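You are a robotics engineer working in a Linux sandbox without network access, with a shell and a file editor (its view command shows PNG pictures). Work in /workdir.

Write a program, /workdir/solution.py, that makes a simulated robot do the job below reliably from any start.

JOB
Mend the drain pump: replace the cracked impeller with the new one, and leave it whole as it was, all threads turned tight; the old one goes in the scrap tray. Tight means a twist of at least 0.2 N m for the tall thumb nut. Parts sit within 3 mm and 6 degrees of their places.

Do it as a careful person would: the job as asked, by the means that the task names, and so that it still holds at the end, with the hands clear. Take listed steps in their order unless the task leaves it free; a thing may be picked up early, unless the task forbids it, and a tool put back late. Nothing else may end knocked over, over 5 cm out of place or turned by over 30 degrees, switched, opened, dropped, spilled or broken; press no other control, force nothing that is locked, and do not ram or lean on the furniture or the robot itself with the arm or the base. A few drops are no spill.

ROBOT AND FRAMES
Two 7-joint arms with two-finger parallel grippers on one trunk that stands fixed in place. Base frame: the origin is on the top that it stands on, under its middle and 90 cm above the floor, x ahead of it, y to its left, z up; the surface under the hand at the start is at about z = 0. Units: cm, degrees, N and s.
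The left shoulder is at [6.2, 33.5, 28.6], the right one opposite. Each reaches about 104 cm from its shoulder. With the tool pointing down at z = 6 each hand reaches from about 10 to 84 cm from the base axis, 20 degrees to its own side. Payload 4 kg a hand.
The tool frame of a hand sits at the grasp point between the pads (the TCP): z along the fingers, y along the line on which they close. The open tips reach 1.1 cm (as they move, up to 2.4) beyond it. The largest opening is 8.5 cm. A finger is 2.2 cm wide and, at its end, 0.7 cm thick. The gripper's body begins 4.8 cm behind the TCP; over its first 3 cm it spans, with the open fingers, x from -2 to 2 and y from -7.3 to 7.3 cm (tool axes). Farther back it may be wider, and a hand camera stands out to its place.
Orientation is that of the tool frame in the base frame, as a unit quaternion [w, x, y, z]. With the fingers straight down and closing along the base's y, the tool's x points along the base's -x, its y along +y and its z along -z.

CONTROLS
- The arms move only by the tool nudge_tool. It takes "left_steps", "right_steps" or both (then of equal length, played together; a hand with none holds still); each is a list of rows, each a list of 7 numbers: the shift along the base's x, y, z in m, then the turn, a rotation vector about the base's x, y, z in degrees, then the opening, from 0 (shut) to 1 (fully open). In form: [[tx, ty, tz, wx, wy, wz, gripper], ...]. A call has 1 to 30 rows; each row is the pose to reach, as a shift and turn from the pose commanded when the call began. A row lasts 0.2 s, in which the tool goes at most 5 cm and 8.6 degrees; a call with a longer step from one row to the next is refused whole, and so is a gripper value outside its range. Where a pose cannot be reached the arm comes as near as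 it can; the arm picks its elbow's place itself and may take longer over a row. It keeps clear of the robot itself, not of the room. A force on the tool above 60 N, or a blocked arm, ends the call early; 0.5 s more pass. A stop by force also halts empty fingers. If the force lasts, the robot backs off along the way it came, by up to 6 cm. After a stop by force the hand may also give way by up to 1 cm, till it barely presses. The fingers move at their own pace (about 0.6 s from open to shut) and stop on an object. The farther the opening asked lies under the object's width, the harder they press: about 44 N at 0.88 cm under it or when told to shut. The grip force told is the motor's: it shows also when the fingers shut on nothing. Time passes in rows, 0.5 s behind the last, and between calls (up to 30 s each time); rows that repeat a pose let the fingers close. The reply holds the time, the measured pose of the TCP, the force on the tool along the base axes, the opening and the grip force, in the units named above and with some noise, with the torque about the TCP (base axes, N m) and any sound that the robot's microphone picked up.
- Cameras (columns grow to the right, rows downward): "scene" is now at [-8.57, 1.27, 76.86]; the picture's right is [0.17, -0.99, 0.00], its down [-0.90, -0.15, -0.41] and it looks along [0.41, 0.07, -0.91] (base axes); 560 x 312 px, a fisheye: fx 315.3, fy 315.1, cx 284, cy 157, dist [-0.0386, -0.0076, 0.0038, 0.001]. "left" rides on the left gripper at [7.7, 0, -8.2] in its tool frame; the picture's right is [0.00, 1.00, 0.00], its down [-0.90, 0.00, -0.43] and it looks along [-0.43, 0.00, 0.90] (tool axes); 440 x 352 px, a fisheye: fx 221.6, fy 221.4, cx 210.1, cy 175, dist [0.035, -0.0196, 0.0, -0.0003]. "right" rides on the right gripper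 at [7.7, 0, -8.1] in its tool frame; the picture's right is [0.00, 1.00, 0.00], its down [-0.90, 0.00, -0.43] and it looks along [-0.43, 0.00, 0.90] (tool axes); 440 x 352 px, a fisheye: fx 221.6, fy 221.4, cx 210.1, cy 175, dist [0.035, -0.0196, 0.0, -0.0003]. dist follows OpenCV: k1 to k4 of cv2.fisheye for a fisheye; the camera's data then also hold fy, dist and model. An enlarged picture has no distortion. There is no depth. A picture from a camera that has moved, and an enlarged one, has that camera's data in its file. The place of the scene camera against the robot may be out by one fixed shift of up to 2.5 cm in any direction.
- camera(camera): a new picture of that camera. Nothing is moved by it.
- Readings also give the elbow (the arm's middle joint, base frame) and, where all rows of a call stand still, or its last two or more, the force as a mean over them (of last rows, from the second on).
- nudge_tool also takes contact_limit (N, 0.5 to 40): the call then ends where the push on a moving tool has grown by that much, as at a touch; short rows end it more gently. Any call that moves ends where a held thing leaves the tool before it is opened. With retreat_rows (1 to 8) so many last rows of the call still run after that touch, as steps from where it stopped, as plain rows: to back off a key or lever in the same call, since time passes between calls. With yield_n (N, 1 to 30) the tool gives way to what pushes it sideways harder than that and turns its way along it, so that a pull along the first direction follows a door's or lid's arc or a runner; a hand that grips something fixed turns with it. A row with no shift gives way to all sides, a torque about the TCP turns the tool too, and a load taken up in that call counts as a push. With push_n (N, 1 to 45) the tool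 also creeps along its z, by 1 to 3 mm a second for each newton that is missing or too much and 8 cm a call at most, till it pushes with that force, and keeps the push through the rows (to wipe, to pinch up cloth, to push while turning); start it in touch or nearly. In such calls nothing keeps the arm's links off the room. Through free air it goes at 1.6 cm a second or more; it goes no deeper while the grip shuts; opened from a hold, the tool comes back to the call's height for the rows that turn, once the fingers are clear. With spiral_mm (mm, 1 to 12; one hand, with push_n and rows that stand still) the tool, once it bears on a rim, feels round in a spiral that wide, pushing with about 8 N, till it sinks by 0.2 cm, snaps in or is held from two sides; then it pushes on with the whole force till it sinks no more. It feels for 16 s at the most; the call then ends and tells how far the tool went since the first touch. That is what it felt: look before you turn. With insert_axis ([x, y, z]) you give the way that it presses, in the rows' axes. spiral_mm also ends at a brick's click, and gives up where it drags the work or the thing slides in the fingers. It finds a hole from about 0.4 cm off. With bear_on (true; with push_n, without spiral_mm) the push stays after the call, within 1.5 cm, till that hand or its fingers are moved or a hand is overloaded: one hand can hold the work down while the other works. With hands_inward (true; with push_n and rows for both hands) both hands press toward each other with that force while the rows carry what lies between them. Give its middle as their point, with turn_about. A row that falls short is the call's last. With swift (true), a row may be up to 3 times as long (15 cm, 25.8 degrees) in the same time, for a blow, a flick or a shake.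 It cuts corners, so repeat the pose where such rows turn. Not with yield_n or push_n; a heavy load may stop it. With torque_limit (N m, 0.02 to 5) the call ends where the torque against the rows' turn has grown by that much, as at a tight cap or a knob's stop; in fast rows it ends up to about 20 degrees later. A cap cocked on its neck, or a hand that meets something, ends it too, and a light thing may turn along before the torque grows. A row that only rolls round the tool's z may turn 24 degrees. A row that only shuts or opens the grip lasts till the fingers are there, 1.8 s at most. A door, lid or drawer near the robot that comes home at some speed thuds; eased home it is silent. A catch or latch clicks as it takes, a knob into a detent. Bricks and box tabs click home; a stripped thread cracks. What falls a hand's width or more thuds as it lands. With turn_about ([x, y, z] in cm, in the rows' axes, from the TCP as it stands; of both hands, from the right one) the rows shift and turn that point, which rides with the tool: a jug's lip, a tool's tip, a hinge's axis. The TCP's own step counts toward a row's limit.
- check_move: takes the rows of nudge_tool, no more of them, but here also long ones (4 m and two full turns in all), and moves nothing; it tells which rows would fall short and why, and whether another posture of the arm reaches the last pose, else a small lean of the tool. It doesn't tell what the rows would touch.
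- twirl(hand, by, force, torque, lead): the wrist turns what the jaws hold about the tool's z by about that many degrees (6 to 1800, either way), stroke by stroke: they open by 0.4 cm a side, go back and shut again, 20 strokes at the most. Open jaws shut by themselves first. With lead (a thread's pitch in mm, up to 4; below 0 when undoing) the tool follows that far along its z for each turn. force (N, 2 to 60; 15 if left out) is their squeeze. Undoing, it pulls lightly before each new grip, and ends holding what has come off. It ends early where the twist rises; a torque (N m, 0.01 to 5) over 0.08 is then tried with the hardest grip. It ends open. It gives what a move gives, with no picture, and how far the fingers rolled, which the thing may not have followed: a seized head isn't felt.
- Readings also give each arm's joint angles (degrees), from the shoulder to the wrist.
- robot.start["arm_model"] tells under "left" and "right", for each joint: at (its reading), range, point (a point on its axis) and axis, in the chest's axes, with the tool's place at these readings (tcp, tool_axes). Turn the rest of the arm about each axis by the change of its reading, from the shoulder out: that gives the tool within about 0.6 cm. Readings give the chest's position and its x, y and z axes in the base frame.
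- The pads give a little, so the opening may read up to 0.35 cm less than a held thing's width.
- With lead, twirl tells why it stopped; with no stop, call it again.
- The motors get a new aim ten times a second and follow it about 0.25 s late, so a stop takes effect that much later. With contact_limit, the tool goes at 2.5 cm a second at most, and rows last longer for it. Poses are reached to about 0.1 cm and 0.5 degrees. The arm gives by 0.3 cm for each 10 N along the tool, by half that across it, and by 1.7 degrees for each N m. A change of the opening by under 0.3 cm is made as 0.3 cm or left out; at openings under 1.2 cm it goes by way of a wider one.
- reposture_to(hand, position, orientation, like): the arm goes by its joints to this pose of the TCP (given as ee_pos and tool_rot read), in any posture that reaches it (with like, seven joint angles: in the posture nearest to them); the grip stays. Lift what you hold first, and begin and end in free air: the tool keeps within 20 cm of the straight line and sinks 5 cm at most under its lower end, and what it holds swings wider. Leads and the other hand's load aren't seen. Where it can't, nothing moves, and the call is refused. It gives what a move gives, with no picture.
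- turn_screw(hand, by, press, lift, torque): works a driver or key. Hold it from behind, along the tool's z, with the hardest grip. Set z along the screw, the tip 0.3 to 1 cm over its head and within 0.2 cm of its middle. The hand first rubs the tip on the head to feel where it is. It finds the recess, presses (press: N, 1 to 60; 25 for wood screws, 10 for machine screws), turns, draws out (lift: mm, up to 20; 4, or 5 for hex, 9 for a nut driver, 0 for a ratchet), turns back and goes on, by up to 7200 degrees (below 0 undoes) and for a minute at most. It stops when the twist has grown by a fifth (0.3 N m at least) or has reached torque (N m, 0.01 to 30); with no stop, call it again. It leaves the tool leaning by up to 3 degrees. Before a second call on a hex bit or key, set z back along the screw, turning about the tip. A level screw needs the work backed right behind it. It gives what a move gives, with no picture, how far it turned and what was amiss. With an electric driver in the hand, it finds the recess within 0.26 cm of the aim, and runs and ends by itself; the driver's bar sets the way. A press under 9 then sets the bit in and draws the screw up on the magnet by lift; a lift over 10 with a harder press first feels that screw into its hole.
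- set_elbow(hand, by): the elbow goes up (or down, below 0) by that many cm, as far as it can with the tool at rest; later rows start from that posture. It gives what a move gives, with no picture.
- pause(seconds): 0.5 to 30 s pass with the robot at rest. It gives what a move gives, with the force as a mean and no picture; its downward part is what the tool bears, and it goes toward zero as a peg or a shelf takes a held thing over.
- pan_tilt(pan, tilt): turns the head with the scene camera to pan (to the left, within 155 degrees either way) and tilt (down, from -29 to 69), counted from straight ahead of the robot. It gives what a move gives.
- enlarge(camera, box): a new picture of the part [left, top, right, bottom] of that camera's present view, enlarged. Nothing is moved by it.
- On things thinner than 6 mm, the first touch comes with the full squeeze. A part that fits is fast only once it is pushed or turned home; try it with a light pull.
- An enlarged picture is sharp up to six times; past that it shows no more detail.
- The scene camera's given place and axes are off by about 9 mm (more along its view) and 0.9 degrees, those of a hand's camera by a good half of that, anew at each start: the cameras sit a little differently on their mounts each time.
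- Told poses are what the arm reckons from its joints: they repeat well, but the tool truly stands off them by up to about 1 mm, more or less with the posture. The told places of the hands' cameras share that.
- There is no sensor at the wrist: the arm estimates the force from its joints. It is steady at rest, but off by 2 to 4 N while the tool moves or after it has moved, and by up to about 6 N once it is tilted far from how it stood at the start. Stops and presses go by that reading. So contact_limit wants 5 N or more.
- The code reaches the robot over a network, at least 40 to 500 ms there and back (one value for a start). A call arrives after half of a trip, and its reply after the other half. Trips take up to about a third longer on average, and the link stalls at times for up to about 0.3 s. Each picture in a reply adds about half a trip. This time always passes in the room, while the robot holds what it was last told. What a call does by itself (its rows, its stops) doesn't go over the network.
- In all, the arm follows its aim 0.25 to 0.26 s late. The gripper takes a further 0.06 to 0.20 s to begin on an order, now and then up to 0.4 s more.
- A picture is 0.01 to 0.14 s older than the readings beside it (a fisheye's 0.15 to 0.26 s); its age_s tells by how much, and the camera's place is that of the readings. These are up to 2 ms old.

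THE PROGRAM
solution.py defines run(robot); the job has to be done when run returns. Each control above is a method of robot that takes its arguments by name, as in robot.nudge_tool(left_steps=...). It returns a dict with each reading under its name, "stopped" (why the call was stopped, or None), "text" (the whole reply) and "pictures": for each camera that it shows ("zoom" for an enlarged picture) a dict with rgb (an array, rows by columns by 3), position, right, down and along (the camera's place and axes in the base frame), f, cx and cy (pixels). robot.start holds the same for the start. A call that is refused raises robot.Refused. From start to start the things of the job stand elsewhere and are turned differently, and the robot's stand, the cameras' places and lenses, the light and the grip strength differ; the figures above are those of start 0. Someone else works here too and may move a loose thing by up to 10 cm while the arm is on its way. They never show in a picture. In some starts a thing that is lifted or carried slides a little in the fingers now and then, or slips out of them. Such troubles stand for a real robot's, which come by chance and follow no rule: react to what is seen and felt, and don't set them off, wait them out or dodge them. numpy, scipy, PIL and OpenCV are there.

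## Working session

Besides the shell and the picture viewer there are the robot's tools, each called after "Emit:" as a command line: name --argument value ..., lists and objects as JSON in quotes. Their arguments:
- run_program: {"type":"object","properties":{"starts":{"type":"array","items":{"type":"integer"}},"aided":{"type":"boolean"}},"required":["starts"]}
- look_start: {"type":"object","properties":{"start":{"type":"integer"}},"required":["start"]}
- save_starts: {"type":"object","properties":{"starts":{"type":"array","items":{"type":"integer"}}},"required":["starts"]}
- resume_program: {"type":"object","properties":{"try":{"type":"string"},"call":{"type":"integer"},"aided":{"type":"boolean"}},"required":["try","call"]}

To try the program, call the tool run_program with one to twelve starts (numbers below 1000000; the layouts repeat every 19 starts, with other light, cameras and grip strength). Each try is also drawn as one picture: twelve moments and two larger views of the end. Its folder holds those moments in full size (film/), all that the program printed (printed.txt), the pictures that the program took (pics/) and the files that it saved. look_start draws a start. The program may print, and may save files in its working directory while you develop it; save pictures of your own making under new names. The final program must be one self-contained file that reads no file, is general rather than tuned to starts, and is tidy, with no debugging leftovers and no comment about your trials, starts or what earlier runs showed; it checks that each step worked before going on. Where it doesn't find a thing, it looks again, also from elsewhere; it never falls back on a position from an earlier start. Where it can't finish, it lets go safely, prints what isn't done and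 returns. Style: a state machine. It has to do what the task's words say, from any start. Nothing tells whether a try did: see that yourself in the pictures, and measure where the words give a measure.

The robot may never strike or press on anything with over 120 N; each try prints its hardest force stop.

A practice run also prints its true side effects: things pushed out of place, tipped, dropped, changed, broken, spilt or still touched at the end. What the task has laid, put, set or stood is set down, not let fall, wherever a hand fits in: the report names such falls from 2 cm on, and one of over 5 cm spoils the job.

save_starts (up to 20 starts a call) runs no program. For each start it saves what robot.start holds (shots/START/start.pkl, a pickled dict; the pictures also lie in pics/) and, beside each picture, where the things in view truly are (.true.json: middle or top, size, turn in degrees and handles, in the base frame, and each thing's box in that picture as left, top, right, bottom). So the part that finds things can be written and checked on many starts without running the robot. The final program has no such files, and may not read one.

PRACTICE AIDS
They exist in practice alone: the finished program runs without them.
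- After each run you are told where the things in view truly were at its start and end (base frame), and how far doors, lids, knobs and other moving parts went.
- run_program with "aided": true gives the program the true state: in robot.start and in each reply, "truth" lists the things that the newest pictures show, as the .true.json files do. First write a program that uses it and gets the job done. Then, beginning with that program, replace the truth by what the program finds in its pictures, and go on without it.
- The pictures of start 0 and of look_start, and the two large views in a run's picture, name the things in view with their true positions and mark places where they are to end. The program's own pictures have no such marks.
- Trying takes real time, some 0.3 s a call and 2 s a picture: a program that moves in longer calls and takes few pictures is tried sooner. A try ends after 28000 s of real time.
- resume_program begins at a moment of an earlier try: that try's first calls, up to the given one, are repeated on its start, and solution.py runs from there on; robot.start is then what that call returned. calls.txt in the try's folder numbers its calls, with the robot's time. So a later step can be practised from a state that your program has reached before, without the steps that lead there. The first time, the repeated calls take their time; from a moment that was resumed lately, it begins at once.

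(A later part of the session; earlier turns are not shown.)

```bash
cd /workdir; mkdir -p tools v; cat > tools/summ.py <<'E'
import pickle,json,sys,glob
import numpy as np
from PIL import Image, ImageDraw
for s in range(19):
    st=pickle.load(open(f'shots/{s}/start.pkl','rb'))
    th={}
    for c in ['scene','left','right']:
        for t in json.load(open(f'shots/{s}/pics/000_{c}.true.json'))['things']:
            th[(t['name'],tuple(t.get('centre',t.get('top'))))]=t
    print('==',s,st['left_ee_pos'],st['right_ee_pos'],st['left_tool_rot'],st['right_tool_rot'],st['head pan, tilt'],st['chest position'], st['pictures']['scene']['position'],st['pictures']['scene']['rgb'].shape,st['pictures']['right']['rgb'].shape)
    for k,t in th.items():
        if 'size' in t: print('   ',k,t.get('size'),t.get('yaw'))
E
python3 tools/summ.py
```

```text
== 0 [43.75, 44.91, 27.36] [37.38, 4.02, 31.08] [0.0, 0.0, 1.0, 0.0] [0.0, 0.0, 1.0, 0.0] [9.7, 65.7] [-0.0, -0.0, 28.56] [-8.57  1.27 76.86] (312, 560, 3) (352, 440, 3)
    ('pump motor', (28.5, 11.0, 5.4)) [15.0, 13.2, 9.0] -90.0
    ('new impeller', (26.5, -20.0, 1.8)) [4.8, 4.8, 1.8] -90.0
    ('pump housing', (28.6, 11.0, 10.4)) [11.6, 12.6, 6.6] -90.0
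    ('shaft cap', (28.5, 11.0, 9.9)) [1.6, 1.6, 1.5] -90.0
    ('tall thumb nut', (33.9, 11.0, 9.9)) [2.5, 2.5, 4.6] -90.0
    ('tall thumb nut', (26.2, 15.9, 9.9)) [2.5, 2.5, 4.6] -90.0
    ('tall thumb nut', (26.2, 6.1, 9.9)) [2.5, 2.5, 4.6] -90.0
    ('cracked impeller', (28.5, 11.0, 8.2)) [4.8, 4.8, 1.8] -90.0
    ('scrap', (23.5, 30.0, 1.3)) [11.4, 9.4] -90.0
    ('starch spray bottle', (43.9, 61.0, 11.6)) [8.2, 5.0, 23.2] -170.0
    ('stain remover spray bottle', (59.9, 60.9, 11.6)) [8.2, 5.0, 23.2] -160.0
    ('leaflet', (54.0, -12.8, 13.7)) [42.0, 19.3, 27.4] -90.0
    ('blue project board', (29.5, 11.0, 0.5)) [88.0, 29.0, 0.9] -90.0
== 1 [46.22, 59.41, 29.1] [37.62, 0.64, 34.19] [0.0, 0.0, 1.0, 0.0] [0.0, 0.0, 1.0, 0.0] [6.1, 56.4] [0.01, -0.0, 28.6] [-6.89  0.97 78.23] (312, 560, 3) (352, 440, 3)
    ('pump motor', (28.5, 11.0, 5.4)) [15.0, 13.2, 9.0] -90.0
    ('new impeller', (26.5, -20.0, 1.8)) [4.8, 4.8, 1.8] -90.0
    ('pump housing', (28.6, 11.0, 10.4)) [11.6, 12.6, 6.6] -90.0
    ('shaft cap', (28.5, 11.0, 9.9)) [1.6, 1.6, 1.5] -90.0
    ('tall thumb nut', (33.9, 11.0, 9.9)) [2.5, 2.5, 4.6] -90.0
    ('tall thumb nut', (26.2, 15.9, 9.9)) [2.5, 2.5, 4.6] -90.0
    ('tall thumb nut', (26.2, 6.1, 9.9)) [2.5, 2.5, 4.6] -90.0
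    ('cracked impeller', (28.5, 11.0, 8.2)) [4.8, 4.8, 1.8] -90.0
    ('scrap', (23.5, 30.0, 1.3)) [11.4, 9.4] -90.0
    ('starch spray bottle', (43.9, 61.0, 11.6)) [8.2, 5.0, 23.2] -170.0
    ('stain remover spray bottle', (59.9, 60.9, 11.6)) [8.2, 5.0, 23.2] -160.0
    ('leaflet', (54.0, -12.8, 13.7)) [42.0, 19.3, 27.4] -90.0
    ('clothes brush', (26.0, 61.0, 1.8)) [14.0, 4.4, 3.6] -176.0
    ('iron plug', (67.8, -5.0, 17.2)) [2.8, 4.8, 2.8] -90.0
== 2 [45.37, 60.2, 28.42] [37.59, -1.88, 33.32] [0.0, 0.0, 1.0, 0.0] [0.0, 0.0, 1.0, 0.0] [-9.9, 68.8] [0.01, -0.0, 28.58] [-9.14 -1.19 76.47] (312, 560, 3) (352, 440, 3)
    ('pump motor', (28.5, 11.0, 5.4)) [15.0, 13.2, 9.0] -90.0
    ('new impeller', (26.5, -20.0, 1.8)) [4.8, 4.8, 1.8] -90.0
    ('pump housing', (28.6, 11.0, 10.4)) [11.6, 12.6, 6.6] -90.0
    ('shaft cap', (28.5, 11.0, 9.9)) [1.6, 1.6, 1.5] -90.0
    ('tall thumb nut', (33.9, 11.0, 9.9)) [2.5, 2.5, 4.6] -90.0
    ('tall thumb nut', (26.2, 15.9, 9.9)) [2.5, 2.5, 4.6] -90.0
    ('tall thumb nut', (26.2, 6.1, 9.9)) [2.5, 2.5, 4.6] -90.0
    ('scrap', (23.5, 30.0, 1.3)) [11.4, 9.4] -90.0
    ('starch spray bottle', (43.9, 61.0, 11.6)) [8.2, 5.0, 23.2] -170.0
    ('stain remover spray bottle', (59.9, 60.9, 11.6)) [8.2, 5.0, 23.2] -160.0
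    ('leaflet', (54.0, -12.8, 13.7)) [42.0, 19.3, 27.4] -90.0
    ('clothes brush', (26.0, 61.0, 1.8)) [14.0, 4.4, 3.6] -176.0
    ('iron plug', (67.8, -5.0, 17.2)) [2.8, 4.8, 2.8] -90.0
    ('blue project board', (29.5, 11.0, 0.5)) [88.0, 29.0, 0.9] -90.0
== 3 [45.94, 44.18, 33.64] [37.58, -3.17, 35.22] [0.001, 0.001, 1.0, 0.001] [-0.001, 0.0, 1.0, 0.001] [-17.5, 59.1] [-0.0, -0.0, 28.57] [-7.7  -2.61 77.8 ] (312, 560, 3) (352, 440, 3)
    ('pump motor', (33.5, 11.0, 5.4)) [15.0, 13.2, 9.0] -90.0
    ('new impeller', (31.5, -20.0, 1.8)) [4.8, 4.8, 1.8] -90.0
    ('pump housing', (33.6, 11.0, 10.4)) [11.6, 12.6, 6.6] -90.0
    ('tall thumb nut', (38.9, 11.0, 9.9)) [2.5, 2.5, 4.6] -90.0
    ('tall thumb nut', (31.2, 15.9, 9.9)) [2.5, 2.5, 4.6] -90.0
    ('tall thumb nut', (31.2, 6.1, 9.9)) [2.5, 2.5, 4.6] -90.0
    ('scrap', (28.5, 30.0, 1.3)) [11.4, 9.4] -90.0
    ('starch spray bottle', (48.9, 61.0, 11.6)) [8.2, 5.0, 23.2] -170.0
    ('leaflet', (59.0, -12.8, 13.7)) [42.0, 19.3, 27.4] -90.0
    ('stain remover spray bottle', (64.9, 60.9, 11.6)) [8.2, 5.0, 23.2] -160.0
    ('blue project board', (34.5, 11.0, 0.5)) [88.0, 29.0, 0.9] -90.0
    ('iron', (62.5, 30.0, 7.6)) [28.0, 11.5, 15.1] -90.0
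    ('clothes brush', (31.0, 61.0, 1.8)) [14.0, 4.4, 3.6] -176.0
== 4 [41.89, 46.66, 37.02] [37.5, 2.11, 33.89] [0.0, 0.001, 1.0, 0.001] [-0.001, 0.0, 1.0, 0.0] [37.8, 42.6] [0.01, -0.0, 28.57] [-7.22  6.8  80.68] (312, 560, 3) (352, 440, 3)
    ('pump motor', (33.5, 11.0, 5.4)) [15.0, 13.2, 9.0] -90.0
    ('new impeller', (31.5, -20.0, 1.8)) [4.8, 4.8, 1.8] -90.0
    ('pump housing', (33.6, 11.0, 10.4)) [11.6, 12.6, 6.6] -90.0
    ('shaft cap', (33.5, 11.0, 9.9)) [1.6, 1.6, 1.5] -90.0
    ('tall thumb nut', (38.9, 11.0, 9.9)) [2.5, 2.5, 4.6] -90.0
    ('tall thumb nut', (31.2, 15.9, 9.9)) [2.5, 2.5, 4.6] -90.0
    ('tall thumb nut', (31.2, 6.1, 9.9)) [2.5, 2.5, 4.6] -90.0
    ('cracked impeller', (33.5, 11.0, 8.2)) [4.8, 4.8, 1.8] -90.0
    ('scrap', (28.5, 30.0, 1.3)) [11.4, 9.4] -90.0
    ('starch spray bottle', (48.9, 61.0, 11.6)) [8.2, 5.0, 23.2] -170.0
    ('blue project board', (34.5, 11.0, 0.5)) [88.0, 29.0, 0.9] -90.0
    ('leaflet', (59.0, -12.8, 13.7)) [42.0, 19.3, 27.4] -90.0
    ('stain remover spray bottle', (64.9, 61.0, 11.6)) [8.2, 5.0, 23.2] -160.0
    ('iron plug', (72.8, -5.0, 17.2)) [2.8, 4.8, 2.8] -90.0
== 5 [40.1, 36.69, 32.63] [37.62, 1.04, 28.12] [0.001, 0.001, 1.0, 0.001] [0.0, 0.001, 1.0, 0.0] [-22.1, 60.8] [0.01, 0.01, 28.58] [-8.2  -3.17 77.54] (312, 560, 3) (352, 440, 3)
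    ('pump motor', (28.5, 11.0, 5.4)) [15.0, 13.2, 9.0] -90.0
    ('new impeller', (26.5, -20.0, 1.8)) [4.8, 4.8, 1.8] -90.0
    ('pump housing', (28.6, 11.0, 10.4)) [11.6, 12.6, 6.6] -90.0
    ('shaft cap', (28.5, 11.0, 9.9)) [1.6, 1.6, 1.5] -90.0
    ('tall thumb nut', (33.9, 11.0, 9.9)) [2.5, 2.5, 4.6] -90.0
    ('tall thumb nut', (26.2, 15.9, 9.9)) [2.5, 2.5, 4.6] -90.0
    ('tall thumb nut', (26.2, 6.1, 9.9)) [2.5, 2.5, 4.6] -90.0
    ('cracked impeller', (28.5, 11.0, 8.2)) [4.8, 4.8, 1.8] -90.0
    ('scrap', (23.5, 30.0, 1.3)) [11.4, 9.4] -90.0
    ('leaflet', (54.0, -12.8, 13.7)) [42.0, 19.3, 27.4] -90.0
    ('blue project board', (29.5, 11.0, 0.5)) [88.0, 29.0, 0.9] -90.0
    ('starch spray bottle', (43.9, 61.0, 11.6)) [8.2, 5.0, 23.2] -170.0
== 6 [34.86, 47.4, 37.02] [37.59, -1.43, 30.51] [0.0, 0.001, 1.0, 0.0] [0.0, 0.002, 1.0, 0.0] [-13.3, 46.6] [0.01, 0.01, 28.57] [-5.7  -2.45 79.91] (312, 560, 3) (352, 440, 3)
    ('pump motor', (28.2, 11.5, 5.4)) [15.0, 13.2, 9.0] -90.0
    ('new impeller', (26.0, -19.5, 1.8)) [4.8, 4.8, 1.8] -90.0
    ('pump housing', (28.3, 11.5, 10.4)) [11.6, 12.6, 6.6] -90.0
    ('tall thumb nut', (33.6, 11.5, 9.9)) [2.5, 2.5, 4.6] -90.0
    ('tall thumb nut', (26.0, 16.4, 9.9)) [2.5, 2.5, 4.6] -90.0
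    ('tall thumb nut', (25.9, 6.6, 9.9)) [2.5, 2.5, 4.6] -90.0
    ('scrap', (23.3, 30.5, 1.3)) [11.4, 9.4] -90.0
    ('leaflet', (54.0, -12.8, 13.7)) [42.0, 19.3, 27.4] -90.0
    ('starch spray bottle', (43.9, 61.0, 11.6)) [8.2, 5.0, 23.2] -170.0
    ('iron plug', (67.8, -5.0, 17.2)) [2.8, 4.8, 2.8] -90.0
    ('blue project board', (29.2, 11.5, 0.5)) [88.0, 29.0, 0.9] -90.0
    ('clothes brush', (26.0, 61.0, 1.8)) [14.0, 4.4, 3.6] -176.0
    ('stain remover spray bottle', (59.9, 60.9, 11.6)) [8.2, 5.0, 23.2] -160.0
== 7 [41.83, 41.99, 27.55] [37.58, -1.02, 28.49] [0.0, 0.001, 1.0, 0.0] [0.0, 0.001, 1.0, 0.001] [-2.7, 57.7] [-0.02, 0.01, 28.56] [-7.07 -0.42 78.01] (312, 560, 3) (352, 440, 3)
    ('pump motor', (28.5, 11.0, 5.4)) [15.0, 13.2, 9.0] -90.0
    ('new impeller', (26.5, -20.0, 1.8)) [4.8, 4.8, 1.8] -90.0
    ('pump housing', (28.6, 11.0, 10.4)) [11.6, 12.6, 6.6] -90.0
    ('tall thumb nut', (33.9, 11.0, 9.9)) [2.5, 2.5, 4.6] -90.0
    ('tall thumb nut', (26.2, 15.9, 9.9)) [2.5, 2.5, 4.6] -90.0
    ('tall thumb nut', (26.2, 6.1, 9.9)) [2.5, 2.5, 4.6] -90.0
    ('scrap', (23.5, 30.0, 1.3)) [11.4, 9.4] -90.0
    ('starch spray bottle', (43.9, 61.0, 11.6)) [8.2, 5.0, 23.2] -170.0
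    ('leaflet', (54.0, -12.8, 13.7)) [42.0, 19.3, 27.4] -90.0
    ('blue project board', (29.5, 11.0, 0.5)) [88.0, 29.0, 0.9] -90.0
    ('stain remover spray bottle', (59.9, 60.9, 11.6)) [8.2, 5.0, 23.2] -160.0
    ('iron plug', (67.8, -5.0, 17.2)) [2.8, 4.8, 2.8] -90.0
    ('iron', (57.5, 30.0, 7.6)) [28.0, 11.5, 15.1] -90.0
== 8 [41.16, 51.96, 32.23] [37.44, 4.02, 31.52] [-0.001, 0.002, 1.0, 0.0] [0.001, 0.001, 1.0, 0.001] [38.1, 68.8] [-0.01, -0.02, 28.56] [-10.52   4.3   76.48] (312, 560, 3) (352, 440, 3)
    ('pump motor', (28.5, 11.0, 5.4)) [15.0, 13.2, 9.0] -90.0
    ('new impeller', (26.5, -20.0, 1.8)) [4.8, 4.8, 1.8] -90.0
    ('pump housing', (28.6, 11.0, 10.4)) [11.6, 12.6, 6.6] -90.0
    ('shaft cap', (28.5, 11.0, 9.9)) [1.6, 1.6, 1.5] -90.0
    ('tall thumb nut', (33.9, 11.0, 9.9)) [2.5, 2.5, 4.6] -90.0
    ('tall thumb nut', (26.2, 15.9, 9.9)) [2.5, 2.5, 4.6] -90.0
    ('tall thumb nut', (26.2, 6.1, 9.9)) [2.5, 2.5, 4.6] -90.0
    ('cracked impeller', (28.5, 11.0, 8.2)) [4.8, 4.8, 1.8] -90.0
    ('scrap', (23.5, 30.0, 1.3)) [11.4, 9.4] -90.0
    ('starch spray bottle', (43.9, 61.0, 11.6)) [8.2, 5.0, 23.2] -170.0
    ('stain remover spray bottle', (59.9, 60.9, 11.6)) [8.2, 5.0, 23.2] -160.0
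    ('leaflet', (54.0, -12.8, 13.7)) [42.0, 19.3, 27.4] -90.0
    ('blue project board', (29.5, 11.0, 0.5)) [88.0, 29.0, 0.9] -90.0
    ('iron plug', (67.8, -5.0, 17.2)) [2.8, 4.8, 2.8] -90.0
== 9 [45.83, 45.39, 32.57] [37.55, 2.77, 33.32] [0.0, 0.001, 1.0, 0.0] [0.0, 0.001, 1.0, 0.0] [43.1, 56.8] [-0.01, 0.0, 28.59] [-9.37  6.21 78.15] (312, 560, 3) (352, 440, 3)
    ('pump motor', (28.5, 11.0, 5.4)) [15.0, 13.2, 9.0] -90.0
    ('new impeller', (26.5, -20.0, 1.8)) [4.8, 4.8, 1.8] -90.0
    ('pump housing', (28.6, 11.0, 10.4)) [11.6, 12.6, 6.6] -90.0
    ('shaft cap', (28.5, 11.0, 9.9)) [1.6, 1.6, 1.5] -90.0
    ('tall thumb nut', (33.9, 11.0, 9.9)) [2.5, 2.5, 4.6] -90.0
    ('tall thumb nut', (26.2, 15.9, 9.9)) [2.5, 2.5, 4.6] -90.0
    ('tall thumb nut', (26.2, 6.1, 9.9)) [2.5, 2.5, 4.6] -90.0
    ('cracked impeller', (28.5, 11.0, 8.2)) [4.8, 4.8, 1.8] -90.0
    ('scrap', (23.5, 30.0, 1.3)) [11.4, 9.4] -90.0
    ('starch spray bottle', (43.9, 61.0, 11.6)) [8.2, 5.0, 23.2] -170.0
    ('stain remover spray bottle', (59.9, 60.9, 11.6)) [8.2, 5.0, 23.2] -160.0
    ('leaflet', (54.0, -12.8, 13.7)) [42.0, 19.3, 27.4] -90.0
    ('blue project board', (29.5, 11.0, 0.5)) [88.0, 29.0, 0.9] -90.0
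== 10 [40.6, 47.79, 28.64] [37.65, 0.8, 30.66] [0.0, 0.0, 1.0, 0.0] [0.0, 0.001, 1.0, 0.0] [-9.9, 61.8] [-0.0, 0.0, 28.58] [-7.88 -1.42 77.41] (312, 560, 3) (352, 440, 3)
    ('pump motor', (32.2, 16.5, 5.4)) [15.0, 13.2, 9.0] -91.0
    ('new impeller', (29.9, -14.5, 1.8)) [4.8, 4.8, 1.8] -91.0
    ('pump housing', (32.2, 16.5, 10.4)) [11.6, 12.6, 6.6] -91.0
    ('tall thumb nut', (37.6, 16.4, 9.9)) [2.5, 2.5, 4.6] -91.0
    ('tall thumb nut', (29.9, 21.4, 9.9)) [2.5, 2.5, 4.6] -91.0
    ('tall thumb nut', (29.8, 11.6, 9.9)) [2.5, 2.5, 4.6] -91.0
    ('scrap', (27.3, 35.5, 1.3)) [11.4, 9.4] -91.0
    ('starch spray bottle', (48.9, 66.0, 11.6)) [8.2, 5.0, 23.2] -170.0
    ('leaflet', (59.0, -7.8, 13.7)) [42.0, 19.3, 27.4] -90.0
    ('scrap tray', (27.3, 35.5, 2.3)) [12.0, 10.0, 2.8] -91.0
    ('clothes brush', (31.0, 66.0, 1.8)) [14.0, 4.4, 3.6] -176.0
    ('blue project board', (33.2, 16.4, 0.5)) [88.0, 29.0, 0.9] -91.0
    ('stain remover spray bottle', (64.9, 65.9, 11.6)) [8.2, 5.0, 23.2] -160.0
== 11 [45.04, 43.61, 33.42] [37.6, 1.1, 36.46] [0.0, 0.0, 1.0, 0.0] [0.0, 0.0, 1.0, 0.0] [-5.2, 53.5] [-0.01, -0.01, 28.58] [-6.43 -0.87 78.7 ] (312, 560, 3) (352, 440, 3)
    ('pump motor', (28.5, 11.0, 5.4)) [15.0, 13.2, 9.0] -90.0
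    ('new impeller', (26.5, -20.0, 1.8)) [4.8, 4.8, 1.8] -90.0
    ('pump housing', (28.6, 11.0, 10.4)) [11.6, 12.6, 6.6] -90.0
    ('shaft cap', (28.5, 11.0, 9.9)) [1.6, 1.6, 1.5] -90.0
    ('tall thumb nut', (33.9, 11.0, 9.9)) [2.5, 2.5, 4.6] -90.0
    ('tall thumb nut', (26.2, 15.9, 9.9)) [2.5, 2.5, 4.6] -90.0
    ('tall thumb nut', (26.2, 6.1, 9.9)) [2.5, 2.5, 4.6] -90.0
    ('cracked impeller', (28.5, 11.0, 8.2)) [4.8, 4.8, 1.8] -90.0
    ('scrap', (23.5, 30.0, 1.3)) [11.4, 9.4] -90.0
    ('starch spray bottle', (43.9, 61.0, 11.6)) [8.2, 5.0, 23.2] -170.0
    ('stain remover spray bottle', (59.9, 61.0, 11.6)) [8.2, 5.0, 23.2] -160.0
    ('leaflet', (54.0, -12.8, 13.7)) [42.0, 19.3, 27.4] -90.0
    ('iron plug', (67.8, -5.0, 17.2)) [2.8, 4.8, 2.8] -90.0
== 12 [41.4, 35.2, 33.85] [37.62, 2.68, 27.4] [0.001, 0.001, 1.0, 0.0] [0.001, 0.001, 1.0, 0.001] [-0.1, 44.8] [-0.0, 0.01, 28.56] [-5.170e+00 -2.000e-02  8.024e+01] (312, 560, 3) (352, 440, 3)
    ('pump motor', (33.5, 11.0, 5.4)) [15.0, 13.2, 9.0] -90.0
    ('new impeller', (31.5, -20.0, 1.8)) [4.8, 4.8, 1.8] -90.0
    ('pump housing', (33.6, 11.0, 10.4)) [11.6, 12.6, 6.6] -90.0
    ('shaft cap', (33.5, 11.0, 9.9)) [1.6, 1.6, 1.5] -90.0
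    ('tall thumb nut', (38.9, 11.0, 9.9)) [2.5, 2.5, 4.6] -90.0
    ('tall thumb nut', (31.2, 15.9, 9.9)) [2.5, 2.5, 4.6] -90.0
    ('tall thumb nut', (31.2, 6.1, 9.9)) [2.5, 2.5, 4.6] -90.0
    ('cracked impeller', (33.5, 11.0, 8.2)) [4.8, 4.8, 1.8] -90.0
    ('scrap', (28.5, 30.0, 1.3)) [11.4, 9.4] -90.0
    ('blue project board', (34.5, 11.0, 0.5)) [88.0, 29.0, 0.9] -90.0
    ('leaflet', (59.0, -12.8, 13.7)) [42.0, 19.3, 27.4] -90.0
    ('scrap tray', (28.5, 30.0, 2.3)) [12.0, 10.0, 2.8] -90.0
    ('starch spray bottle', (48.9, 61.0, 11.6)) [8.2, 5.0, 23.2] -170.0
== 13 [44.71, 55.15, 29.81] [37.57, 3.01, 36.76] [0.0, 0.001, 1.0, 0.001] [0.0, 0.002, 1.0, 0.001] [25.5, 52.5] [0.0, 0.01, 28.61] [-7.18  4.2  78.86] (312, 560, 3) (352, 440, 3)
    ('pump motor', (28.5, 11.0, 5.4)) [15.0, 13.2, 9.0] -90.0
    ('new impeller', (26.5, -20.0, 1.8)) [4.8, 4.8, 1.8] -90.0
    ('pump housing', (28.6, 11.0, 10.4)) [11.6, 12.6, 6.6] -90.0
    ('shaft cap', (28.5, 11.0, 9.9)) [1.6, 1.6, 1.5] -90.0
    ('tall thumb nut', (33.9, 11.0, 9.9)) [2.5, 2.5, 4.6] -90.0
    ('tall thumb nut', (26.2, 15.9, 9.9)) [2.5, 2.5, 4.6] -90.0
    ('tall thumb nut', (26.2, 6.1, 9.9)) [2.5, 2.5, 4.6] -90.0
    ('cracked impeller', (28.5, 11.0, 8.2)) [4.8, 4.8, 1.8] -90.0
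    ('scrap', (23.5, 30.0, 1.3)) [11.4, 9.4] -90.0
    ('starch spray bottle', (43.9, 61.0, 11.6)) [8.2, 5.0, 23.2] -170.0
    ('stain remover spray bottle', (59.9, 60.9, 11.6)) [8.2, 5.0, 23.2] -160.0
    ('clothes brush', (26.0, 61.0, 1.8)) [14.0, 4.4, 3.6] -176.0
    ('leaflet', (54.0, -12.8, 13.7)) [42.0, 19.3, 27.4] -90.0
    ('iron plug', (67.8, -5.0, 17.2)) [2.8, 4.8, 2.8] -90.0
== 14 [45.96, 59.01, 29.7] [37.31, 4.77, 35.32] [0.0, 0.0, 1.0, 0.0] [0.0, 0.0, 1.0, 0.0] [39.0, 58.0] [-0.01, -0.0, 28.59] [-9.08  5.6  77.97] (312, 560, 3) (352, 440, 3)
    ('pump motor', (28.5, 16.0, 5.4)) [15.0, 13.2, 9.0] -90.0
    ('new impeller', (26.5, -15.0, 1.8)) [4.8, 4.8, 1.8] -90.0
    ('pump housing', (28.6, 16.0, 10.4)) [11.6, 12.6, 6.6] -90.0
    ('shaft cap', (28.5, 16.0, 9.9)) [1.6, 1.6, 1.5] -90.0
    ('tall thumb nut', (33.9, 16.0, 9.9)) [2.5, 2.5, 4.6] -90.0
    ('tall thumb nut', (26.2, 20.9, 9.9)) [2.5, 2.5, 4.6] -90.0
    ('tall thumb nut', (26.2, 11.1, 9.9)) [2.5, 2.5, 4.6] -90.0
    ('cracked impeller', (28.5, 16.0, 8.2)) [4.8, 4.8, 1.8] -90.0
    ('scrap', (23.5, 35.0, 1.3)) [11.4, 9.4] -90.0
    ('starch spray bottle', (43.9, 66.0, 11.6)) [8.2, 5.0, 23.2] -170.0
    ('stain remover spray bottle', (59.9, 65.9, 11.6)) [8.2, 5.0, 23.2] -160.0
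    ('leaflet', (54.0, -7.8, 13.7)) [42.0, 19.3, 27.4] -90.0
    ('clothes brush', (26.0, 66.0, 1.8)) [14.0, 4.4, 3.6] -176.0
    ('iron plug', (67.8, 0.0, 17.2)) [2.8, 4.8, 2.8] -90.0
== 15 [37.57, 47.05, 35.58] [37.6, -0.68, 30.83] [0.0, 0.001, 1.0, 0.0] [0.0, 0.001, 1.0, 0.001] [34.4, 65.2] [0.01, -0.01, 28.59] [-9.71  4.31 76.93] (312, 560, 3) (352, 440, 3)
    ('pump motor', (28.5, 11.0, 5.4)) [15.0, 13.2, 9.0] -90.0
    ('new impeller', (26.5, -20.0, 1.8)) [4.8, 4.8, 1.8] -90.0
    ('pump housing', (28.6, 11.0, 10.4)) [11.6, 12.6, 6.6] -90.0
    ('shaft cap', (28.5, 11.0, 9.9)) [1.6, 1.6, 1.5] -90.0
    ('tall thumb nut', (33.9, 11.0, 9.9)) [2.5, 2.5, 4.6] -90.0
    ('tall thumb nut', (26.2, 15.9, 9.9)) [2.5, 2.5, 4.6] -90.0
    ('tall thumb nut', (26.2, 6.1, 9.9)) [2.5, 2.5, 4.6] -90.0
    ('cracked impeller', (28.5, 11.0, 8.2)) [4.8, 4.8, 1.8] -90.0
    ('scrap', (23.5, 30.0, 1.3)) [11.4, 9.4] -90.0
    ('leaflet', (54.0, -12.8, 13.7)) [42.0, 19.3, 27.4] -90.0
    ('starch spray bottle', (43.9, 61.0, 11.6)) [8.2, 5.0, 23.2] -170.0
    ('iron plug', (67.8, -5.0, 17.2)) [2.8, 4.8, 2.8] -90.0
    ('blue project board', (29.5, 11.0, 0.5)) [88.0, 29.0, 0.9] -90.0
== 16 [43.52, 45.02, 37.25] [37.59, -1.98, 32.14] [-0.001, 0.001, 1.0, 0.0] [0.001, 0.0, 1.0, 0.0] [7.6, 68.8] [-0.02, 0.01, 28.57] [-9.1   0.91 76.47] (312, 560, 3) (352, 440, 3)
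    ('pump motor', (33.5, 11.0, 5.4)) [15.0, 13.2, 9.0] -90.0
    ('new impeller', (31.5, -20.0, 1.8)) [4.8, 4.8, 1.8] -90.0
    ('pump housing', (33.6, 11.0, 10.4)) [11.6, 12.6, 6.6] -90.0
    ('tall thumb nut', (38.9, 11.0, 9.9)) [2.5, 2.5, 4.6] -90.0
    ('tall thumb nut', (31.2, 15.9, 9.9)) [2.5, 2.5, 4.6] -90.0
    ('tall thumb nut', (31.2, 6.1, 9.9)) [2.5, 2.5, 4.6] -90.0
    ('scrap', (28.5, 30.0, 1.3)) [11.4, 9.4] -90.0
    ('starch spray bottle', (48.9, 61.0, 11.6)) [8.2, 5.0, 23.2] -170.0
    ('leaflet', (59.0, -12.8, 13.7)) [42.0, 19.3, 27.4] -90.0
    ('blue project board', (34.5, 11.0, 0.5)) [88.0, 29.0, 0.9] -90.0
    ('iron plug', (72.8, -5.0, 17.2)) [2.8, 4.8, 2.8] -90.0
    ('stain remover spray bottle', (64.9, 61.0, 11.6)) [8.2, 5.0, 23.2] -160.0
    ('clothes brush', (31.0, 61.0, 1.8)) [14.0, 4.4, 3.6] -176.0
== 17 [44.99, 43.66, 35.65] [37.13, 5.79, 29.4] [0.0, 0.001, 1.0, 0.0] [0.0, 0.0, 1.0, 0.0] [23.3, 59.7] [0.0, 0.0, 28.58] [-8.1   3.4  77.71] (312, 560, 3) (352, 440, 3)
    ('pump motor', (27.0, 11.5, 5.4)) [15.0, 13.2, 9.0] -91.0
    ('new impeller', (24.4, -19.5, 1.8)) [4.8, 4.8, 1.8] -91.0
    ('pump housing', (27.1, 11.5, 10.4)) [11.6, 12.6, 6.6] -91.0
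    ('shaft cap', (27.0, 11.5, 9.9)) [1.6, 1.6, 1.5] -91.0
    ('tall thumb nut', (32.4, 11.4, 9.9)) [2.5, 2.5, 4.6] -91.0
    ('tall thumb nut', (24.8, 16.4, 9.9)) [2.5, 2.5, 4.6] -91.0
    ('tall thumb nut', (24.6, 6.6, 9.9)) [2.5, 2.5, 4.6] -91.0
    ('cracked impeller', (27.0, 11.5, 8.2)) [4.8, 4.8, 1.8] -91.0
    ('scrap', (22.3, 30.5, 1.3)) [11.4, 9.4] -91.0
    ('blue project board', (28.0, 11.4, 0.5)) [88.0, 29.0, 0.9] -91.0
    ('starch spray bottle', (43.9, 61.0, 11.6)) [8.2, 5.0, 23.2] -170.0
    ('leaflet', (54.0, -12.8, 13.7)) [42.0, 19.3, 27.4] -90.0
    ('iron plug', (67.8, -5.0, 17.2)) [2.8, 4.8, 2.8] -90.0
== 18 [40.65, 47.72, 30.59] [37.58, 0.71, 34.29] [0.0, 0.001, 1.0, 0.0] [0.0, 0.0, 1.0, 0.0] [20.6, 44.4] [0.01, -0.01, 28.57] [-5.81  3.82 80.33] (312, 560, 3) (352, 440, 3)
    ('pump motor', (27.2, 11.4, 5.4)) [15.0, 13.2, 9.0] -91.0
    ('new impeller', (24.7, -19.6, 1.8)) [4.8, 4.8, 1.8] -91.0
    ('pump housing', (27.2, 11.4, 10.4)) [11.6, 12.6, 6.6] -91.0
    ('shaft cap', (27.2, 11.4, 9.9)) [1.6, 1.6, 1.5] -91.0
    ('tall thumb nut', (32.6, 11.3, 9.9)) [2.5, 2.5, 4.6] -91.0
    ('tall thumb nut', (25.0, 16.3, 9.9)) [2.5, 2.5, 4.6] -91.0
    ('tall thumb nut', (24.8, 6.5, 9.9)) [2.5, 2.5, 4.6] -91.0
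    ('cracked impeller', (27.2, 11.4, 8.2)) [4.8, 4.8, 1.8] -91.0
    ('scrap', (22.5, 30.5, 1.3)) [11.4, 9.4] -91.0
    ('starch spray bottle', (43.9, 61.0, 11.6)) [8.2, 5.0, 23.2] -170.0
    ('stain remover spray bottle', (59.9, 60.9, 11.6)) [8.2, 5.0, 23.2] -160.0
    ('leaflet', (54.0, -12.8, 13.7)) [42.0, 19.3, 27.4] -90.0
    ('iron plug', (67.8, -5.0, 17.2)) [2.8, 4.8, 2.8] -90.0
```

```bash
cd /workdir; cat > solution.py <<'E'
import numpy as np
from PIL import Image
def save(r,name):
    for c,p in r['pictures'].items():
        Image.fromarray(p['rgb']).save(f'{name}_{c}.png')
        print(name,c,{a:(b if a!='rgb' else b.shape) for a,b in p.items()})
def run(robot):
    r=robot.nudge_tool(right_steps=[[-0.01*i,-0.04*i,0,0,0,0,1] for i in range(1,11)])
    print(r['text']); print(r.keys())
    r=robot.pan_tilt(pan=-13,tilt=45)
    print(r['text'])
    r=robot.camera(camera='scene'); save(r,'a')
    print(r['text'])
    r=robot.enlarge(camera='scene',box=[190,100,380,250]); save(r,'b')
    print(r['text'])
    r=robot.enlarge(camera='scene',box=[200,110,290,200]); save(r,'c')
    r=robot.enlarge(camera='scene',box=[280,110,370,200]); save(r,'d')
    r=robot.pan_tilt(pan=15,tilt=62)
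    r=robot.camera(camera='scene'); save(r,'e')
    r=robot.enlarge(camera='scene',box=[240,110,340,200]); save(r,'f')
E
```

```text
(no output)
```

Emit:
run_program --starts '[0]'

```text
start 0: the program ran to its end; ended at 7 s after 9 calls; force stops 0; side effects: none; picture: runs/002_start0/film.png
truly, at the start (base frame, cm): pump motor middle [28.5, 11.0, 5.4], turned -90.0 degrees; new impeller middle [26.5, -20.0, 1.8], turned -90.0 degrees; pump housing middle [28.6, 11.0, 10.4], turned -90.0 degrees; shaft cap middle [28.5, 11.0, 9.9], turned -90.0 degrees; tall thumb nut middle [33.9, 11.0, 9.9], turned -90.0 degrees; tall thumb nut middle [26.2, 15.9, 9.9], turned -90.0 degrees; tall thumb nut middle [26.2, 6.1, 9.9], turned -90.0 degrees; cracked impeller middle [28.5, 11.0, 8.2], turned -90.0 degrees; scrap top [23.5, 30.0, 1.3], turned -90.0 degrees; starch trigger middle [40.4, 60.3, 18.1], turned to -0.0 degrees (shut 0.0, open 20.0); stain remover trigger middle [56.5, 59.7, 18.1], turned to -0.0 degrees (shut 0.0, open 20.0); starch spray bottle middle [43.9, 61.0, 11.6], turned -170.0 degrees; iron heat dial middle [57.5, 28.5, 7.9], turned to 0.0 degrees (shut 0.0, open 270.0); stain remover spray bottle middle [59.9, 60.9, 11.6], turned -160.0 degrees; leaflet middle [54.0, -12.8, 13.7], turned -90.0 degrees; blue project board middle [29.5, 11.0, 0.5], turned -90.0 degrees
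truly, at the end (base frame, cm): pump motor middle [28.5, 11.0, 5.4], turned -90.0 degrees; new impeller middle [26.5, -20.0, 1.8], turned -90.0 degrees; pump housing middle [28.6, 11.0, 10.4], turned -90.0 degrees; shaft cap middle [28.5, 11.0, 9.9], turned -90.0 degrees; tall thumb nut middle [33.9, 11.0, 9.9], turned -90.0 degrees; tall thumb nut middle [26.2, 15.9, 9.9], turned -90.0 degrees; tall thumb nut middle [26.2, 6.1, 9.9], turned -90.0 degrees; cracked impeller middle [28.5, 11.0, 8.2], turned -90.0 degrees; scrap top [23.5, 30.0, 1.3], turned -90.0 degrees; starch trigger middle [40.4, 60.3, 18.1], turned to -0.0 degrees (shut 0.0, open 20.0); starch spray bottle middle [43.9, 61.0, 11.6], turned -170.0 degrees; steamer lid middle [50.0, -41.7, 15.5], turned to -0.0 degrees (shut 0.0, open 95.0); iron heat dial middle [57.5, 28.5, 7.9], turned to 0.0 degrees (shut 0.0, open 270.0); stain remover spray bottle middle [59.9, 60.9, 11.6], turned -160.0 degrees; garment steamer middle [47.1, -45.4, 11.8], turned -90.0 degrees; lint roller middle [22.0, -45.0, 2.6], turned -85.0 degrees
truly, parts that move: starch trigger turns from 0 (shut) to 20 (open) degrees: -0 at the start, -0 to -0 on the way, -0 at the end; stain remover trigger turns from 0 (shut) to 20 (open) degrees: -0 at the start, -0 to -0 on the way, -0 at the end; iron heat dial turns from 0 (shut) to 270 (open) degrees: 0 at the start, 0 to 0 on the way, 0 at the end; steamer lid turns from 0 (shut) to 95 (open) degrees: -0 at the start, -0 to -0 on the way, -0 at the end
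eft_ee_pos: [43.75, 44.9, 27.36]
left_tool_rot: [0.0, 0.0, 1.0, 0.0]
left_wrist_force: [0.3, -0.2, 0.2]
left_ft_torque: [0.05, 0.08, -0.03]
left_gripper_width: 8.53
left_finger_force: 0.1
left_joint angles: [18.2, 16.9, 47.2, 97.9, -13.0, 70.9, -147.9]
left_elbow: [18.3, 29.69, 68.72]
right_ee_pos: [27.39, -35.96, 31.06]
right_tool_rot: [0.0, 0.0, 1.0, 0.0]
right_wrist_force: [1.7, -1.0, -1.0]
right_ft_torque: [0.29, 0.38, 0.22]
right_gripper_width: 8.53
right_finger_force: 0.1
right_joint angles: [31.2, -15.6, 29.0, 117.1, 7.7, 76.7, 175.1]
right_elbow: [-3.09, -39.2, 69.19]
chest position: [-0.0, -0.0, 28.56]
chest axes: [[1.0, 0.0, 0.0], [0.0, 1.0, 0.0], [0.0, 0.0, 1.0]]
head pan, tilt: [-12.9, 45.1]
a scene {'position': array([-5.48, -2.41, 80.19]), 'right': array([-0.2231, -0.9748,  0.    ]), 'down': array([-0.6905,  0.158 , -0.7058]), 'along': array([ 0.6881, -0.1575, -0.7084]), 'f': 315.3, 'cx': 284.0, 'cy': 157.0, 'fy': 315.1, 'dist': array([-0.0386, -0.0076,  0.0038,  0.001 ]), 'model': 'fisheye', 'age_s': 0.23, 'rgb': (312, 560, 3)}
taken
b zoom {'position': array([-5.48, -2.41, 80.19]), 'right': array([-0.2231, -0.9748,  0.    ]), 'down': array([-0.6905,  0.1581, -0.7059]), 'along': array([ 0.6881, -0.1575, -0.7083]), 'f': 866.8, 'cx': 276.7, 'cy': 224.8, 'age_s': 0.242, 'rgb': (560, 560, 3)}
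2.75 times; it has an f, cx and cy of its own
c zoom {'position': array([-5.48, -2.41, 80.19]), 'right': array([-0.2231, -0.9748,  0.    ]), 'down': array([-0.6905,  0.1581, -0.7059]), 'along': array([ 0.6881, -0.1575, -0.7083]), 'f': 1893.4, 'cx': 523.0, 'cy': 292.5, 'age_s': 0.248, 'rgb': (560, 560, 3)}
d zoom {'position': array([-5.48, -2.41, 80.19]), 'right': array([-0.2231, -0.9748,  0.    ]), 'down': array([-0.6905,  0.1581, -0.7059]), 'along': array([ 0.6881, -0.1575, -0.7083]), 'f': 1893.4, 'cx': 24.4, 'cy': 292.5, 'age_s': 0.246, 'rgb': (560, 560, 3)}
e scene {'position': array([-8.06,  2.14, 77.38]), 'right': array([ 0.2599, -0.9656,  0.    ]), 'down': array([-0.8519, -0.2293, -0.4707]), 'along': array([ 0.4546,  0.1224, -0.8823]), 'f': 315.3, 'cx': 284.0, 'cy': 157.0, 'fy': 315.1, 'dist': array([-0.0386, -0.0076,  0.0038,  0.001 ]), 'model': 'fisheye', 'age_s': 0.253, 'rgb': (312, 560, 3)}
f zoom {'position': array([-8.06,  2.14, 77.38]), 'right': array([ 0.26  , -0.9656,  0.    ]), 'down': array([-0.8519, -0.2294, -0.4707]), 'along': array([ 0.4545,  0.1224, -0.8823]), 'f': 1733.7, 'cx': 245.3, 'cy': 291.4, 'age_s': 0.232, 'rgb': (560, 560, 3)}
```

```bash
cd /workdir; ls -R runs/002_start0; cat runs/002_start0/calls.txt; head -30 runs/002_start0/printed.txt
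```

```text
runs/002_start0:
a_scene.png
b_zoom.png
c_zoom.png
calls.txt
d_zoom.png
e_scene.png
f_zoom.png
film
film.png
pics
printed.txt
solution.py

runs/002_start0/film:
00_0s.png
01_0s.png
02_4s.png
03_4s.png
04_4s.png
05_4s.png
06_6s.png
07_6s.png
08_6s.png
09_6s.png
10_7s.png
11_7s.png

runs/002_start0/pics:
000_left.json
000_left.png
000_right.json
000_right.png
000_scene.json
000_scene.png
003_scene.json
003_scene.png
004_zoom.json
004_zoom.png
005_zoom.json
005_zoom.png
006_zoom.json
006_zoom.png
008_scene.json
008_scene.png
009_zoom.json
009_zoom.png
1 2.6 s nudge_tool
2 3.9 s pan_tilt
3 4.0 s camera
4 4.2 s enlarge
5 4.5 s enlarge
6 4.8 s enlarge
7 6.5 s pan_tilt
8 6.5 s camera
9 6.7 s enlarge
clock: 2.6
left_ee_pos: [43.75, 44.9, 27.35]
left_tool_rot: [0.0, 0.0, 1.0, 0.0]
left_wrist_force: [0.3, 0.1, 0.3]
left_ft_torque: [0.0, 0.09, -0.03]
left_gripper_width: 8.53
left_finger_force: 0.0
left_joint angles: [18.2, 16.9, 47.2, 97.9, -13.0, 70.9, -147.9]
left_elbow: [18.3, 29.69, 68.72]
right_ee_pos: [27.38, -35.98, 31.04]
right_tool_rot: [0.001, 0.0, 1.0, 0.003]
right_wrist_force: [1.6, -0.5, -1.1]
right_ft_torque: [0.25, 0.35, 0.22]
right_gripper_width: 8.53
right_finger_force: 0.0
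right_joint angles: [31.2, -15.7, 29.3, 117.2, 7.6, 76.5, 175.4]
right_elbow: [-3.2, -39.31, 69.2]
right joints allow a turn about the tool's z of: [360.0, -80.0]
chest position: [-0.0, -0.0, 28.56]
chest axes: [[1.0, -0.0001, 0.0], [0.0001, 1.0, 0.0], [0.0, 0.0, 1.0]]
head pan, tilt: [9.7, 65.7]
dict_keys(['stopped', 'text', 'clock', 'left_ee_pos', 'left_tool_rot', 'left_wrist_force', 'left_ft_torque', 'left_gripper_width', 'left_finger_force', 'left_joint angles', 'left_elbow', 'right_ee_pos', 'right_tool_rot', 'right_wrist_force', 'right_ft_torque', 'right_gripper_width', 'right_finger_force', 'right_joint angles', 'right_elbow', "right joints allow a turn about the tool's z of", 'chest position', 'chest axes', 'head pan, tilt', 'pictures'])
clock: 3.9
left_ee_pos: [43.75, 44.9, 27.36]
left_tool_rot: [0.0, 0.0, 1.0, 0.0]
left_wrist_force: [0.3, -0.2, 0.2]
left_ft_torque: [0.05, 0.08, -0.03]
left_gripper_width: 8.53
left_finger_force: 0.1
left_joint angles: [18.2, 16.9, 47.2, 97.9, -13.0, 70.9, -147.9]
```

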